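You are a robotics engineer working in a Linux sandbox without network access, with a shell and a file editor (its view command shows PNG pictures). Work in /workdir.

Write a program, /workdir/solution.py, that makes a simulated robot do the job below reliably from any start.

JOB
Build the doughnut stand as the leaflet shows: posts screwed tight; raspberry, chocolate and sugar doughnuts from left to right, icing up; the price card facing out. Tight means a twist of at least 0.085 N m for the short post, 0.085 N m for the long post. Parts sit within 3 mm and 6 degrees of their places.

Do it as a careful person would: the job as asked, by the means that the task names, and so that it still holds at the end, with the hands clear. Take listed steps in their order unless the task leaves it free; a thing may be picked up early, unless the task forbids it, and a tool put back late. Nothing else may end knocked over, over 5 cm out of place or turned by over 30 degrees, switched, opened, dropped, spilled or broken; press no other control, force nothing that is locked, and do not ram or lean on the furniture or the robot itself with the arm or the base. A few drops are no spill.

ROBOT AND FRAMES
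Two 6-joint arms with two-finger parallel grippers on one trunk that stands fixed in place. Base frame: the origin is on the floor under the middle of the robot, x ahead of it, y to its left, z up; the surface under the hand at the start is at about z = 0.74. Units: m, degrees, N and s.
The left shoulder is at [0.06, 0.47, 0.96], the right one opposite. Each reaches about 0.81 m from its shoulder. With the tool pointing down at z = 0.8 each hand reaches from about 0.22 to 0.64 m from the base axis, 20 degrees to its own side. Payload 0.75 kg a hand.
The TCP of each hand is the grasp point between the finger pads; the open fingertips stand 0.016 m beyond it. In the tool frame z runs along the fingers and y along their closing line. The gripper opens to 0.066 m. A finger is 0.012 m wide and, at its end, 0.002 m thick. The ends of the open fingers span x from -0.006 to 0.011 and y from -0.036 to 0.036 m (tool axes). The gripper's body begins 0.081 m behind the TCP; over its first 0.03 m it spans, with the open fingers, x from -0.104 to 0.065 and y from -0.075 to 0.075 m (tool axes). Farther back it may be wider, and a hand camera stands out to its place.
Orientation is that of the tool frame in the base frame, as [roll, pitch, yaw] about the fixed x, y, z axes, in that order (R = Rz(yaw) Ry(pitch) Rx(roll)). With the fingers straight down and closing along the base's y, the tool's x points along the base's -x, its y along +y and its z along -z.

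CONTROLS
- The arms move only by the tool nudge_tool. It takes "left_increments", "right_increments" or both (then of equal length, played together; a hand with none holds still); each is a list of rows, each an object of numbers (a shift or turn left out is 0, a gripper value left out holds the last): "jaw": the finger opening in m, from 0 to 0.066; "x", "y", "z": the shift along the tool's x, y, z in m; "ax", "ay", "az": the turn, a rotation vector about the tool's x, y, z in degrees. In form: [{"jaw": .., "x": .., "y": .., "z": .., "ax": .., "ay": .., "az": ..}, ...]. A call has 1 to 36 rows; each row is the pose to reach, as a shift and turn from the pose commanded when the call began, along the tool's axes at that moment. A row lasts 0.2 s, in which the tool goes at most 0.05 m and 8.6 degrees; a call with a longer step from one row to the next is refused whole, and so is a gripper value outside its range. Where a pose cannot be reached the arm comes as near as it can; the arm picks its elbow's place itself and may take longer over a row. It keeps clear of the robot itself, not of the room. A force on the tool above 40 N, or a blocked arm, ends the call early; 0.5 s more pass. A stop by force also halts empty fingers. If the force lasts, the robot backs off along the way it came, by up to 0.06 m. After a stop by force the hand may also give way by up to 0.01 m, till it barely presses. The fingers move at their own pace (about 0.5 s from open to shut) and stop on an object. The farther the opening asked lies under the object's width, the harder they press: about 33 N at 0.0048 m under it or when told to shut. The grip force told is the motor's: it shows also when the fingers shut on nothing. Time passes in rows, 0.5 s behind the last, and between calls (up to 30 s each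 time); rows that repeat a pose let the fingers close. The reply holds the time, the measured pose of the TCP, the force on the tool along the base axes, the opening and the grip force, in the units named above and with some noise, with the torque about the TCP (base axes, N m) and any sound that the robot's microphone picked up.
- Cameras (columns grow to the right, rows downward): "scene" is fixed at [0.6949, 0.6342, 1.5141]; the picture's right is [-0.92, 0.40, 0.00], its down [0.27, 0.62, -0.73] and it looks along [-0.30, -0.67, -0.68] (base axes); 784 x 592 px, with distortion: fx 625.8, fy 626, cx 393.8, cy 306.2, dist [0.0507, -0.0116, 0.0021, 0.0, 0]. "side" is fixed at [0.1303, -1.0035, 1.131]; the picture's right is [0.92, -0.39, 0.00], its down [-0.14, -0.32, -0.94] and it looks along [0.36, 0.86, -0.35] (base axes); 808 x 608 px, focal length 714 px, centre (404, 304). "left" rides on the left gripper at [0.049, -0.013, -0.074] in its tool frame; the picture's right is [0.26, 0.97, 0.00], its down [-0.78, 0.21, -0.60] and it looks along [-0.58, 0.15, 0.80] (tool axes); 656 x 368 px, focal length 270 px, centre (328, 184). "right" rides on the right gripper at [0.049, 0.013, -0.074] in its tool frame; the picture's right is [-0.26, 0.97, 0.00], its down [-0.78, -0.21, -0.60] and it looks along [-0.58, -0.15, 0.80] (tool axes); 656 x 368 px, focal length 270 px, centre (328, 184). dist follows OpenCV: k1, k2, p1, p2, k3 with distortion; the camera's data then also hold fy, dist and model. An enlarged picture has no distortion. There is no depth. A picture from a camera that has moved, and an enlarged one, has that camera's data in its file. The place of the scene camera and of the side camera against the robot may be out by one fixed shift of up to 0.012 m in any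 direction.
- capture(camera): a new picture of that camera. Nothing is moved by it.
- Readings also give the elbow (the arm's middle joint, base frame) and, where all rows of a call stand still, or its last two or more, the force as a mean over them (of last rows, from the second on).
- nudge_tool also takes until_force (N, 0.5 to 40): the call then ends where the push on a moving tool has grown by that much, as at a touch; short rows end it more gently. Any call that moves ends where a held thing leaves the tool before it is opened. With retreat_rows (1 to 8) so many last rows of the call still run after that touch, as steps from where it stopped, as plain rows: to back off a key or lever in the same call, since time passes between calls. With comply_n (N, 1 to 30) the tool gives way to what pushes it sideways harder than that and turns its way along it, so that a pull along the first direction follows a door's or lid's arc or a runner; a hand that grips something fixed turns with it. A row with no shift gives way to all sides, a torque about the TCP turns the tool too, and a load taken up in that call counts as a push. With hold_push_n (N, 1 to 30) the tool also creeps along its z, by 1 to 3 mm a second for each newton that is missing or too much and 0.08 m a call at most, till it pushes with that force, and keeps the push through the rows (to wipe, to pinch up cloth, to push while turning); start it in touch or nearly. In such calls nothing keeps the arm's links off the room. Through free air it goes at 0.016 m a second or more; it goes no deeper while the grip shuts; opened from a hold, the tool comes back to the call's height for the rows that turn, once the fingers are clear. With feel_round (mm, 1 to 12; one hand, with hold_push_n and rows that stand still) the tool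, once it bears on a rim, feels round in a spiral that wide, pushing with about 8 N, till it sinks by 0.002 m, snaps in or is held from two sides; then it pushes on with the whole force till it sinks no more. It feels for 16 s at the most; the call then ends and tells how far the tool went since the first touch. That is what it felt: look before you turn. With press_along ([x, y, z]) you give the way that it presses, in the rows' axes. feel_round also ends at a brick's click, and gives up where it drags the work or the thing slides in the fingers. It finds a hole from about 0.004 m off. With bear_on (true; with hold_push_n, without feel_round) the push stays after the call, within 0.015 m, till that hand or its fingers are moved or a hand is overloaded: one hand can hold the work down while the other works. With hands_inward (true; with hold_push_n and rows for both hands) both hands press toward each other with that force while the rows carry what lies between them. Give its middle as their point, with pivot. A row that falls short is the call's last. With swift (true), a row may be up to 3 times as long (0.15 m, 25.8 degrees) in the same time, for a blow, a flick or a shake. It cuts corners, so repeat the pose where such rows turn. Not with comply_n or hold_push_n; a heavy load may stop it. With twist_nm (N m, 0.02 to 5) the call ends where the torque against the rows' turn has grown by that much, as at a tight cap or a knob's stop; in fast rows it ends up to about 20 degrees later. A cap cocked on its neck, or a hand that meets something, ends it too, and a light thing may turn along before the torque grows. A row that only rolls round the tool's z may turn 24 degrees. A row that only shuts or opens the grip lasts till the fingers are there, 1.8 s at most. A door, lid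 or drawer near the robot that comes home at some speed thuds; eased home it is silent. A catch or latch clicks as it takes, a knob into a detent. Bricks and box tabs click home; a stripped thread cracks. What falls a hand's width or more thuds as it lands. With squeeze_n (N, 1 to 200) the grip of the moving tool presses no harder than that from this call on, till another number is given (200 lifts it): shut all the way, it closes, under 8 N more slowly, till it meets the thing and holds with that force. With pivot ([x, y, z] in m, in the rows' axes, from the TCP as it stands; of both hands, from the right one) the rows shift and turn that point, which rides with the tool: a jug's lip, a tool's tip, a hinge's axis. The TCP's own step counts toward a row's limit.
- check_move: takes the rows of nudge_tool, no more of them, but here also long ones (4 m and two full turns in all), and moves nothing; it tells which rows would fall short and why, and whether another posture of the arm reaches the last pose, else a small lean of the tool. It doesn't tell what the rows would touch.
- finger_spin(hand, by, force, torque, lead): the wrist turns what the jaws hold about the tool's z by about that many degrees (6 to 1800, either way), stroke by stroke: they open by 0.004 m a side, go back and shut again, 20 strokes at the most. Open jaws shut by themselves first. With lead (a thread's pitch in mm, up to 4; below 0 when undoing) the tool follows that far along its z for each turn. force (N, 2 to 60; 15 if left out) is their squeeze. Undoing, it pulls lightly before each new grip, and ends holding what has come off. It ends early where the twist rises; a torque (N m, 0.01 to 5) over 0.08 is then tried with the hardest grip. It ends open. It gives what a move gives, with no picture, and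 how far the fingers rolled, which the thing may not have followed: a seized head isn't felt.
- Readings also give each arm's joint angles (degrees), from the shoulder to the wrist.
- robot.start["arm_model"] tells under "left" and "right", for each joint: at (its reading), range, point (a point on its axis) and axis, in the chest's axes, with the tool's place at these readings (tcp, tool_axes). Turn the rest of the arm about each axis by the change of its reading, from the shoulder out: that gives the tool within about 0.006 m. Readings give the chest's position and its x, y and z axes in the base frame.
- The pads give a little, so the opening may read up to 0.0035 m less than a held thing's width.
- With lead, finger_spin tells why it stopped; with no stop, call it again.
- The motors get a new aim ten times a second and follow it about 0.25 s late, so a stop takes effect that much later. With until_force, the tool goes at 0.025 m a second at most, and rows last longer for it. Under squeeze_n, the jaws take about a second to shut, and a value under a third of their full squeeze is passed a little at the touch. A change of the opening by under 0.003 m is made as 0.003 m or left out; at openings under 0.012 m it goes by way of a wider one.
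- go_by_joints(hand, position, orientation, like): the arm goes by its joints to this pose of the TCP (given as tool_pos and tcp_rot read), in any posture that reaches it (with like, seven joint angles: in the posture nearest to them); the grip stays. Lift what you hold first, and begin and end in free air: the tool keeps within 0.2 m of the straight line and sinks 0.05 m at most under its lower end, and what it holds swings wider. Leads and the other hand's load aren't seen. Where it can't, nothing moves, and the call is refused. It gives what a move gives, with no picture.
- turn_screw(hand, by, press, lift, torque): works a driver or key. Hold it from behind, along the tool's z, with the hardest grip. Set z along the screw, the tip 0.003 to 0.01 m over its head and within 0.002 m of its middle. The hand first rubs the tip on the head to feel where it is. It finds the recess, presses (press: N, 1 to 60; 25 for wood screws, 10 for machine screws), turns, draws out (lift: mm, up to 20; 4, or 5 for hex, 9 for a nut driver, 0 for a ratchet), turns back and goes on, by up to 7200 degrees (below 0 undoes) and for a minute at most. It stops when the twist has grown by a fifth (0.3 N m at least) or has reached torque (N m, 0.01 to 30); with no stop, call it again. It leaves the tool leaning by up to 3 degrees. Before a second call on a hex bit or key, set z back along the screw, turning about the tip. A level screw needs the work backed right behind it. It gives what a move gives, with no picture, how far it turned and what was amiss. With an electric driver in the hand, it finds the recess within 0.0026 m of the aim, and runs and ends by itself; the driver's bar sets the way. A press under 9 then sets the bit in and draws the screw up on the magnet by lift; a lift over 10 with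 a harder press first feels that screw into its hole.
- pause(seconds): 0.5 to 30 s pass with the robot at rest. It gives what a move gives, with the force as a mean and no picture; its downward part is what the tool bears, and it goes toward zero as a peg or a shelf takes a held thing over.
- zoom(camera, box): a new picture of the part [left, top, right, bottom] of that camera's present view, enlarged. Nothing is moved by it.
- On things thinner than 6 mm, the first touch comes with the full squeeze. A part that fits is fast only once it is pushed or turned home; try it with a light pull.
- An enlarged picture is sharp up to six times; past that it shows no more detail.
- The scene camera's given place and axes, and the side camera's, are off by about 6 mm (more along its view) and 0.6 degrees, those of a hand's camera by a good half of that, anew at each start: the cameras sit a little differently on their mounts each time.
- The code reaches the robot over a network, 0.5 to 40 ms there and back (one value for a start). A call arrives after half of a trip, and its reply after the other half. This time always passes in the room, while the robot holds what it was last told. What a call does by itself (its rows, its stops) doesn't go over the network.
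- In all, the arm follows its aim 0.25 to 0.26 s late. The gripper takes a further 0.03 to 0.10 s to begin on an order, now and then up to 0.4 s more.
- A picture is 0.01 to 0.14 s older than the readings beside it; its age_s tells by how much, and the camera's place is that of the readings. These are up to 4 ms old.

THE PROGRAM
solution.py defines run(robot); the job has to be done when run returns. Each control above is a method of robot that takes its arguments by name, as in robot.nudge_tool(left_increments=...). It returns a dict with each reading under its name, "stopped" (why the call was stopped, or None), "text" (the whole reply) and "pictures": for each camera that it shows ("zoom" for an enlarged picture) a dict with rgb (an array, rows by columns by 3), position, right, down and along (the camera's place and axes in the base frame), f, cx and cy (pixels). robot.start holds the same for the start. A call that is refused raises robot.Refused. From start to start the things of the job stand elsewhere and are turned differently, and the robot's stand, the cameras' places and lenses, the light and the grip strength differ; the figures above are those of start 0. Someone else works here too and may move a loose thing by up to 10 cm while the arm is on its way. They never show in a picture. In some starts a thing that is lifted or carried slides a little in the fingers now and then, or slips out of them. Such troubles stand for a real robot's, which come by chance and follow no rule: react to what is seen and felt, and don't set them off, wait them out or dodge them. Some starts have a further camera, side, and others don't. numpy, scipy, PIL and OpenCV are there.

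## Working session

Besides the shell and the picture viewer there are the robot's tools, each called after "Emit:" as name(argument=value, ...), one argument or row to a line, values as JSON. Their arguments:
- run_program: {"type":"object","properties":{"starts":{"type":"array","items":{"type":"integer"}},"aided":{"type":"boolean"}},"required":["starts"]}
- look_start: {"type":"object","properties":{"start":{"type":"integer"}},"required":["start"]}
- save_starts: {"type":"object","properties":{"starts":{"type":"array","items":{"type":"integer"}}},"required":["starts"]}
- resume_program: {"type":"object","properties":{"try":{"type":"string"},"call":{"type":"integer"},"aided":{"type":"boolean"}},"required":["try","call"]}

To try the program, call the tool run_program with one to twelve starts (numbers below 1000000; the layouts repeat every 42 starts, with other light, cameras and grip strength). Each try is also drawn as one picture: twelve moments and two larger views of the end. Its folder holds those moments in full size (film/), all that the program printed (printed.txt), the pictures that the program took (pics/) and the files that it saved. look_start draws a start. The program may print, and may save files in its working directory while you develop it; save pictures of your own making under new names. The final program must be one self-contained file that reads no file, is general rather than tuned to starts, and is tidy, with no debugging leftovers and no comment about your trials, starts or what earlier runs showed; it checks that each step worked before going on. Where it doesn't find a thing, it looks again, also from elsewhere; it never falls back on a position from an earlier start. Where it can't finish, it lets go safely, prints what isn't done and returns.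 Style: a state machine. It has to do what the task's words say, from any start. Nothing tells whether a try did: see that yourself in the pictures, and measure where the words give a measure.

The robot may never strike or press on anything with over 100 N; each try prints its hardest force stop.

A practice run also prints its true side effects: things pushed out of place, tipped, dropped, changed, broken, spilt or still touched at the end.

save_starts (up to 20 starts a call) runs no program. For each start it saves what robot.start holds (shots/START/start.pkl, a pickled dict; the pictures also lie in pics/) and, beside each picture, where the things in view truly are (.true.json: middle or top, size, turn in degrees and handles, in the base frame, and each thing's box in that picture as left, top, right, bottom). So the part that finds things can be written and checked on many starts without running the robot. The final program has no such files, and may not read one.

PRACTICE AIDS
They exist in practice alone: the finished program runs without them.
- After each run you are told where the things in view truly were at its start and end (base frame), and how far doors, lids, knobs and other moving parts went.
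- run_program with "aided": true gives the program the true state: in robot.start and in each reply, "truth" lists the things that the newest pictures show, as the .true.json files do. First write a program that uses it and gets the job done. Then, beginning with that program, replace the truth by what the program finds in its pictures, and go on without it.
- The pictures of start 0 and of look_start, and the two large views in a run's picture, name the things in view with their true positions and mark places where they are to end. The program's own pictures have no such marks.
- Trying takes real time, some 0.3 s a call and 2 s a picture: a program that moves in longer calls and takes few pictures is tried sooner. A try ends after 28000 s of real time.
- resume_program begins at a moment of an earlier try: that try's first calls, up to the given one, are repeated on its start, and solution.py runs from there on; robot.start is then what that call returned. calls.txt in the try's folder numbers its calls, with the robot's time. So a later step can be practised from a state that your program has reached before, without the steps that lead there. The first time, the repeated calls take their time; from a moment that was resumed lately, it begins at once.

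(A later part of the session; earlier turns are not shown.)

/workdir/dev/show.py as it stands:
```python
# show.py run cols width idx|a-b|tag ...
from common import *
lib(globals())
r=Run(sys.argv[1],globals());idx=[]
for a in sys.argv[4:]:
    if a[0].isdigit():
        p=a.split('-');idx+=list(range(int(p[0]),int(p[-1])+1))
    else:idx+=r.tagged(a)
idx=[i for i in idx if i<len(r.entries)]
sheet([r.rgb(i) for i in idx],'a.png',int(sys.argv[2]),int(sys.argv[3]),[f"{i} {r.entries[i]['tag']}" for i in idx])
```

Emit:
run_program(
  starts=[4],
)

```text
start 4: the program ran to its end; ended at 605 s after 342 calls; force stops 0; side effects: none; picture: runs/016_start4/film.png
truly, at the start (base frame, m): marble stand base middle [0.398, 0.118, 0.762], turned -8.0 degrees; price card middle [0.398, 0.327, 0.775], turned -99.0 degrees; slate disc middle [0.337, 0.52, 0.744], turned 61.0 degrees; mini raspberry doughnut middle [0.407, -0.163, 0.756], turned 100.0 degrees; mini raspberry doughnut middle [0.574, -0.134, 0.756], turned 167.0 degrees; mini raspberry doughnut middle [0.346, -0.304, 0.756], turned -8.0 degrees; slate disc middle [0.496, 0.269, 0.744], turned 90.0 degrees; mini chocolate doughnut middle [0.323, -0.178, 0.756], turned -59.0 degrees; mini chocolate doughnut middle [0.476, -0.065, 0.756], turned 8.0 degrees; mini chocolate doughnut middle [0.505, -0.233, 0.756], turned 75.0 degrees; mini chocolate doughnut middle [0.392, -0.08, 0.756], turned 142.0 degrees; slate disc middle [0.445, 0.595, 0.744], turned 3.0 degrees; mini sugar doughnut middle [0.421, -0.247, 0.756], turned -151.0 degrees; mini sugar doughnut middle [0.52, -0.43, 0.75], turned -168.0 degrees; mini sugar doughnut middle [0.491, -0.149, 0.756], turned -17.0 degrees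; short post middle [0.665, 0.334, 0.79], turned -124.0 degrees
truly, at the end (base frame, m): marble stand base middle [0.396, 0.126, 0.762], turned -4.0 degrees; price card middle [0.389, 0.078, 0.796], turned -4.0 degrees; slate disc middle [0.337, 0.52, 0.744], turned 61.0 degrees; mini raspberry doughnut middle [0.391, 0.15, 0.795], turned 176.0 degrees; mini raspberry doughnut middle [0.574, -0.134, 0.756], turned 167.0 degrees; mini raspberry doughnut middle [0.346, -0.304, 0.756], turned -8.0 degrees; slate disc middle [0.398, 0.148, 0.772], turned 109.0 degrees; mini chocolate doughnut middle [0.323, -0.178, 0.756], turned -59.0 degrees; mini chocolate doughnut middle [0.476, -0.065, 0.756], turned 8.0 degrees; mini chocolate doughnut middle [0.505, -0.233, 0.756], turned 75.0 degrees; mini chocolate doughnut middle [0.392, -0.08, 0.756], turned 142.0 degrees; slate disc middle [0.445, 0.595, 0.744], turned 3.0 degrees; mini sugar doughnut middle [0.401, 0.154, 0.814], turned -51.0 degrees; mini sugar doughnut middle [0.52, -0.43, 0.75], turned -168.0 degrees; mini sugar doughnut middle [0.491, -0.149, 0.756], turned -17.0 degrees; short post middle [0.346, 0.138, 0.78], turned 111.0 degrees
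 769.02] open 0.0657 F [0.8, 1.3, -0.5] 0.0 None 
ring [-3.78 -3.39  4.95 -3.59 -0.21 -0.  ] 0.8666666666666667
True [-0.21 -0.11 -0.42  0.12  0.   -0.01]
grip tool [266.05 -24.67 765.41] open 0.0540 F [-1.0, 1.5, 0.0] 4.9 None 
grip tool [265.59 -25.43 765.62] open 0.0517 F [0.9, -2.6, -0.3] 1.6 None 
lifted tool [264.99 -25.48 826.52] open 0.0517 F [-0.1, 0.2, -2.2] 1.7 None 
held [ -2.56  -2.15  -3.54 -11.73   9.45  -0.  ] 0.9032258064516129
track 35 [-0.04 -0.12 -0.62  0.   -0.    0.  ]
0.085 [-0.38 -0.16 -0.18] [0.7, -1.4, 1.7] 0.0517
0.07150000000000001 [-0.11  0.22 -0.23] [0.3, -1.0, 0.7] 0.0517
0.058 [-0.43  0.41 -0.09] [0.6, -0.9, 1.1] 0.0517
0.0445 [-0.72  0.14 -0.12] [0.4, 0.4, 0.3] 0.0516
0.031 [-1.33 -0.5  -2.55] [1.0, -1.5, 3.4] 0.0517
card [2.   4.74 0.6  3.62 0.64 0.42] 0.6588785046728972
card tool [398.85 323.   798.09] open 0.0020 F [-0.5, 0.9, -0.7] 22.1 None 
held [   1.77    3.17   45.5    -0.09 -179.33    5.43] [ 0.87 -0.35 -0.37 -0.11 -3.33 -0.49] 0.5416666666666666
track 16 [-0.01 -0.08 -0.13  0.    0.   -0.04]
probe (0, 0) (-0.2 0.7|0.9) (-0.1 0.8|1.0) (-0.1 0.7|1.0) (-0.5 0.2|1.2) (-1.9 0.3|2.6) [1.4, 0.2, 8.2]
probe (0, 1) (-0.7 0.2|-0.2) (0.0 0.5|1.5) (0.0 0.6|2.8) (-0.1 0.6|2.9) (-0.3 0.7|2.8) [-3.8, 5.2, 5.0]
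probe (0, -1.5) (-1.1 -1.1|-1.2) (-1.2 -1.2|-1.2) (-1.0 -1.5|-0.7) (-0.6 -1.9|0.7) (-0.8 -2.2|0.8) [-2.9, 4.0, 9.3]
probe (0, 2) (-0.3 2.0|-0.6) (-0.6 1.9|0.5) (-1.0 1.5|1.6) (-1.0 1.4|1.7) (-1.6 1.2|2.4) [-0.6, 1.9, 6.2]
probe (1, 0) (0.6 -0.3|-1.5) (0.2 -0.3|1.5) (0.9 0.4|2.6) (1.0 0.1|2.6) (0.7 -0.1|2.8) [0.6, 1.9, 8.0]
probe (-1.5, 0) (-2.0 -0.4|-0.3) (-1.4 0.1|3.0) (-1.6 0.3|3.1) (-2.2 -0.0|3.3) (-2.7 -0.1|3.8) [1.0, -0.2, 6.6]
probe (2.2, 0) (3.4 0.6|1.5) (2.7 0.1|1.4) (2.6 -0.1|3.3) (2.1 0.4|3.5) (2.1 0.1|3.7) [-0.1, 0.9, 7.6]
probe (-3, 0) (-3.1 0.7|1.1) (-2.6 0.6|1.7) (-2.8 0.4|1.7) (-3.0 0.2|3.9) (-3.1 -0.1|4.2) [-3.0, 4.9, 6.6]
feel [-5.02  1.55  6.95] 18.5 {'stopped': None, 't': 579.4, 'the left tool went since the first touch': [0.0042, 0.0004, -0.0037]}
0.008 [0.6  0.37 1.39] [-1.6, 2.1, 1.5]
0.005 [-1.08  0.18 -1.06] [1.6, -2.6, 0.4]
0.002 [-0.56  0.22 -1.27] [-0.2, -0.4, 5.7]
-0.001 [-0.81  0.02 -4.24] [0.5, 0.1, 11.9]
-0.004 [-1.05 -0.38 -7.02] [-2.9, 3.7, 13.0]
stud tool [487.08 127.69 787.17] open 0.0055 F [-3.5, 2.7, -0.3] 22.2 None 
SETBACK the left arm was stopped: stopped in row 8 (left hand): the held thing left the tool; the commanded pose is now the measured one
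calls 342 t 605.2 views 69 cpu 23
```

```bash
cd /workdir && tail -n +18 runs/016_start4/printed.txt | head -c 3300 | cut -c1-200
```

```text
seated [-0.11 -0.23 -0.84  0.67  0.04 -0.  ] 1.0
post [ 1.75 -1.72  2.54  0.34  0.13  0.  ] 1.0
True [ 0.1   0.23 -0.22  0.17 -0.09 -0.14]
grip tool [664.97 332.78 831.79] open 0.0127 F [-4.6, 1.0, -0.4] 22.3 None 
track 61 [-0.09 -0.25  0.11  0.   -0.   -0.02]
held [25.9  -0.04 77.04] [24.39  1.   77.35] [-0.05  0.02  1.  ] 0.975609756097561
held [25.9  -0.04 77.04] [24.41  0.93 77.07] [-0.05  0.02  1.  ] 0.9651162790697675
lower (0.8 0.2|0.3) (1.4 -0.3|-0.4) (1.1 0.0|-2.2) (0.9 0.2|-4.5) (1.1 1.0|-5.9) (1.0 0.8|-7.2)
loose [-0.11 -0.6  -1.79 -0.03 -0.06  0.  ] 0.9875
regrip tool [401.9  138.27 856.79] open 0.0129 F [0.5, -0.6, 0.0] 13.1 None 
{'stopped': None, 't': 246.8, 'fingers rolled': 510.0, 'strokes': 4} [  5.8    1.48   9.5   -1.32   0.57 156.27]
  foot [ 0.07  1.19 10.74  0.13  0.96  0.  ] 1.0
{'stopped': 'the grip shut on nothing', 't': 310.1, 'fingers rolled': 37.0, 'strokes': 1} [ -5.38   0.81  29.79  -1.89   1.05 151.3 ]
  foot [ 1.37 -0.26 10.76  0.68  0.08  0.  ] 0.175
{'stopped': 'the jaws are shut, and hold nothing', 't': 312.2, 'fingers rolled': 0.0, 'strokes': 0} [ -5.49   0.81  29.85  -1.93   1.04 151.3 ]
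ring [-0.73 -3.73  6.25  1.8  -0.85  0.  ] 0.8583333333333333
True [-0.94  0.08  0.27 -0.09  0.25  0.04]
grip tool [ 405.21 -167.21  771.77] open 0.0546 F [-0.8, 0.8, 0.0] 2.6 None 
grip tool [ 404.4  -167.38  771.81] open 0.0506 F [0.2, 0.6, 0.2] 2.1 None 
lifted tool [ 404.01 -168.42  829.99] open 0.0504 F [0.8, 0.6, -2.6] 2.3 None 
held [  6.28   5.35 -11.1    8.96  -9.64  -0.  ] 0.6421052631578947
[-0.77 -0.31 -1.07  0.09 -0.18 -0.22]
down tool [265.   -29.27 771.5 ] open 0.0504 F [-0.2, -0.5, 1.3] 3.0 None 
open tool [265.1  -29.46 771.48] open 0.0655 F [0.9, 0.2, -1.4] 0.0 None 
ring [-4.37 -2.21  8.69 -0.24 -0.37 -0.  ] 0.9083333333333333
True [ 0.13  0.47  0.86 -0.07  0.05  0.05]
grip tool [266.22 -23.41 767.35] open 0.0538 F [1.3, 0.0, 0.4] 4.6 None 
grip tool [266.18 -23.08 767.84] open 0.0498 F [-0.2, -0.1, 0.4] 2.8 None 
lifted tool [266.09 -23.48 828.46] open 0.0498 F [0.1, 0.5, -2.3] 2.6 None 
held [  1.37  -2.41  -9.17 -10.1   -1.68   0.  ] 0.8817204301075269
track 35 [-0.07 -0.09 -0.28  0.   -0.   -0.04]
0.085 [ 0.54  0.9  -0.55] [-0.4, 0.6, 2.2] 0.0498
0.06625 [-0.02 -0.3  -0.97] [0.8, -0.4, 1.6] 0.0498
0.0475 [-0.39  0.54 -0.28] [1.3, -0.3, 1.5] 0.0498
0.028749999999999998 [0.08 0.57 0.11] [1.0, -1.5, 0.7] 0.0498
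0.01 [-0.8  -0.05 -1.31] [1.7, -0.5, 2.8] 0.0495
ring [-0.52 -3.29  4.47  0.97 -1.61 -0.  ] 1.0
True [ 0.1  -0.29  0.03  0.19  0.13 -0.15]
grip tool [ 419.3  -252.03  769.8 ] open 0.0510 F [-0.5, -0.1, 0.2] 1.4 None 
grip tool [ 418.88 -252.54  769.79] open 0.0478 F [-1.0, -0.2, -0.1] 3.0 None 
lifted tool [ 418.14 -252.81  829.09] open 0.0477 F [-0.5, -0.9, -2.3] 3.0 None 
held [  7.14   2.87  -9.12   9.01 -10.54   0.  ] 0.8
[-1.39 -0.27 -0.98  0.07 -0.32 -0.38]
down tool [266.13 -28.89 769.48] open 0.0478 F [0.5, -1.7, 1.1] 3.0 None 
open tool [265.68 -29.76 769.02] open 0.0657 F [0.8, 1.3, -0.5] 0.0 None 
ring [-3.78 -3.39  4.95 -3.59 -0.21 -0.  ] 0.8666666666666667
True [-0.21 -0.11 -0.42  0.12  0.   -0.01]
grip tool [266.05 -24.67 765.41] open 0.0540 F [-1.0, 1.5, 0.0] 4.9 None 
grip tool [265.59 -25.43 765.62] open 0.0517 F [0.9, -2.6, -0.3] 1.6 None 
lifted tool [264.99 -25.48 826.52] 
```

```bash
cd /workdir/dev && python3 show.py 016 5 340 24-68
```

```text
(no output)
```

View /workdir/out/a.png

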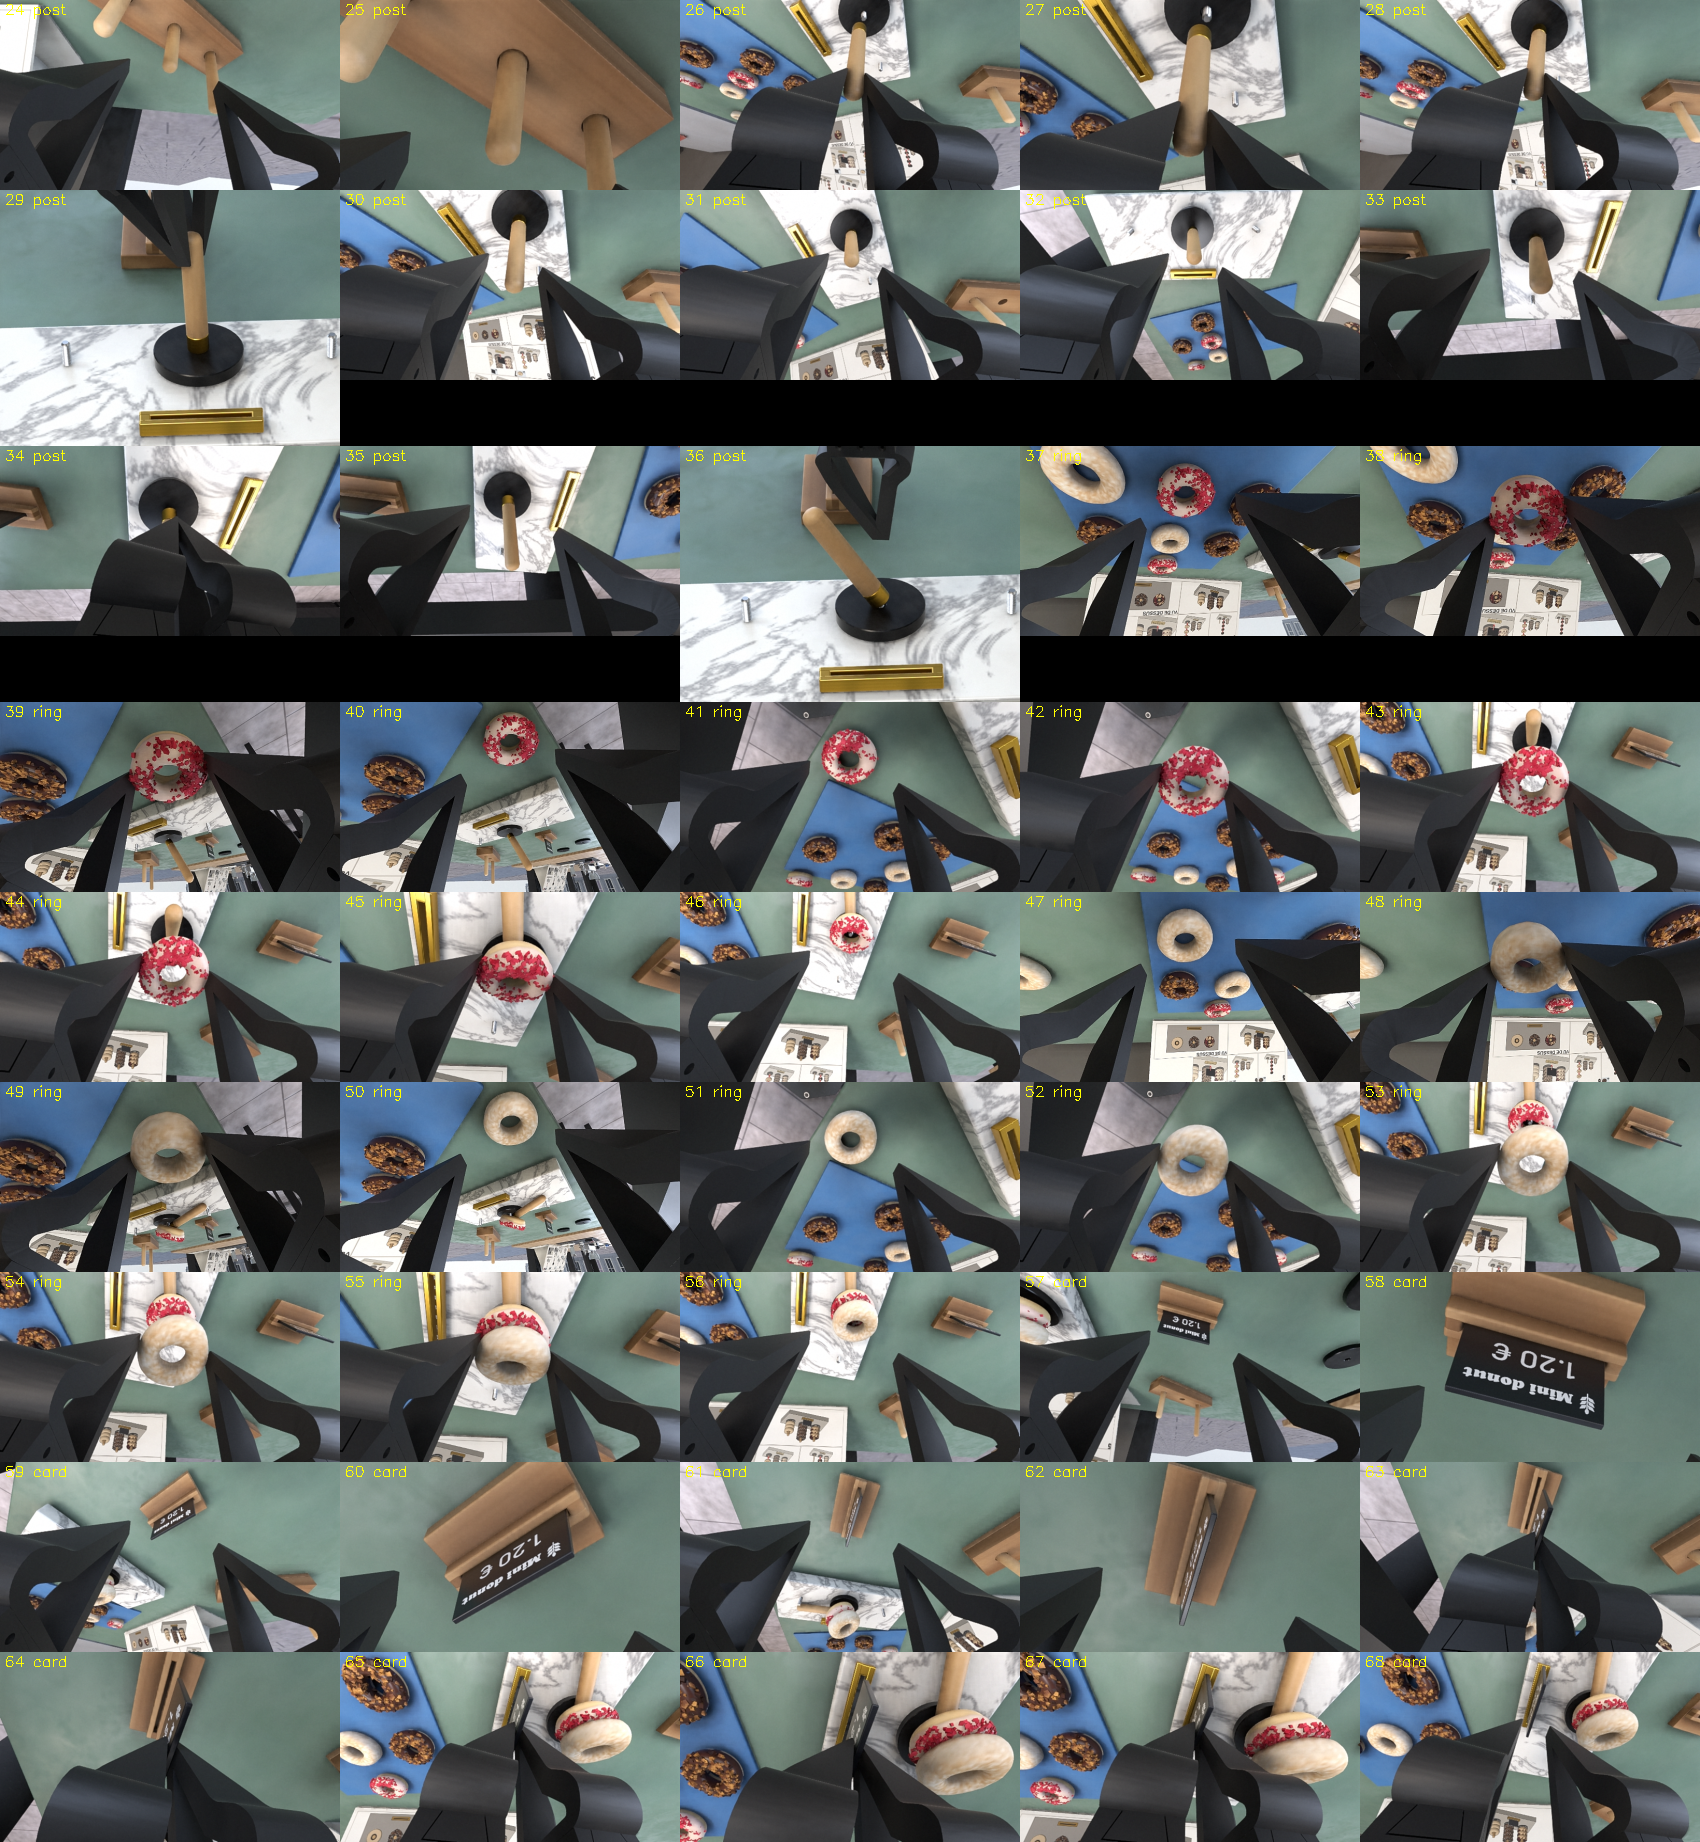

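```bash
cd /workdir; ls; wc -l src/* dev/*.py
```

```text
dev
out
pics
runs
shots
solution.py
src
start0
    29 src/10_head.py
    75 src/20_geom.py
   241 src/30_arm.py
    75 src/35_room.py
   164 src/40_view.py
   168 src/50_stand.py
    93 src/55_calib.py
    19 dev/an1.py
    19 dev/an2.py
    22 dev/an3.py
    26 dev/an4.py
    19 dev/an5.py
    22 dev/an6.py
    26 dev/an7.py
     7 dev/build.py
    44 dev/common.py
    28 dev/e1.py
    31 dev/e2.py
    26 dev/e3.py
    58 dev/hook.py
    69 dev/kin.py
     9 dev/l1.py
    13 dev/mont.py
    10 dev/show.py
    30 dev/t1.py
    11 dev/t2.py
    13 dev/t3.py
    19 dev/t4.py
    17 dev/t5.py
     6 dev/t6.py
    13 dev/tile.py
    70 dev/vis0.py
    42 dev/x0.py
     8 dev/x1.py
   108 dev/x2.py
    62 dev/x3.py
    22 dev/x4.py
    12 dev/x5.py
    24 dev/x6.py
    77 dev/x7.py
  1827 total
```

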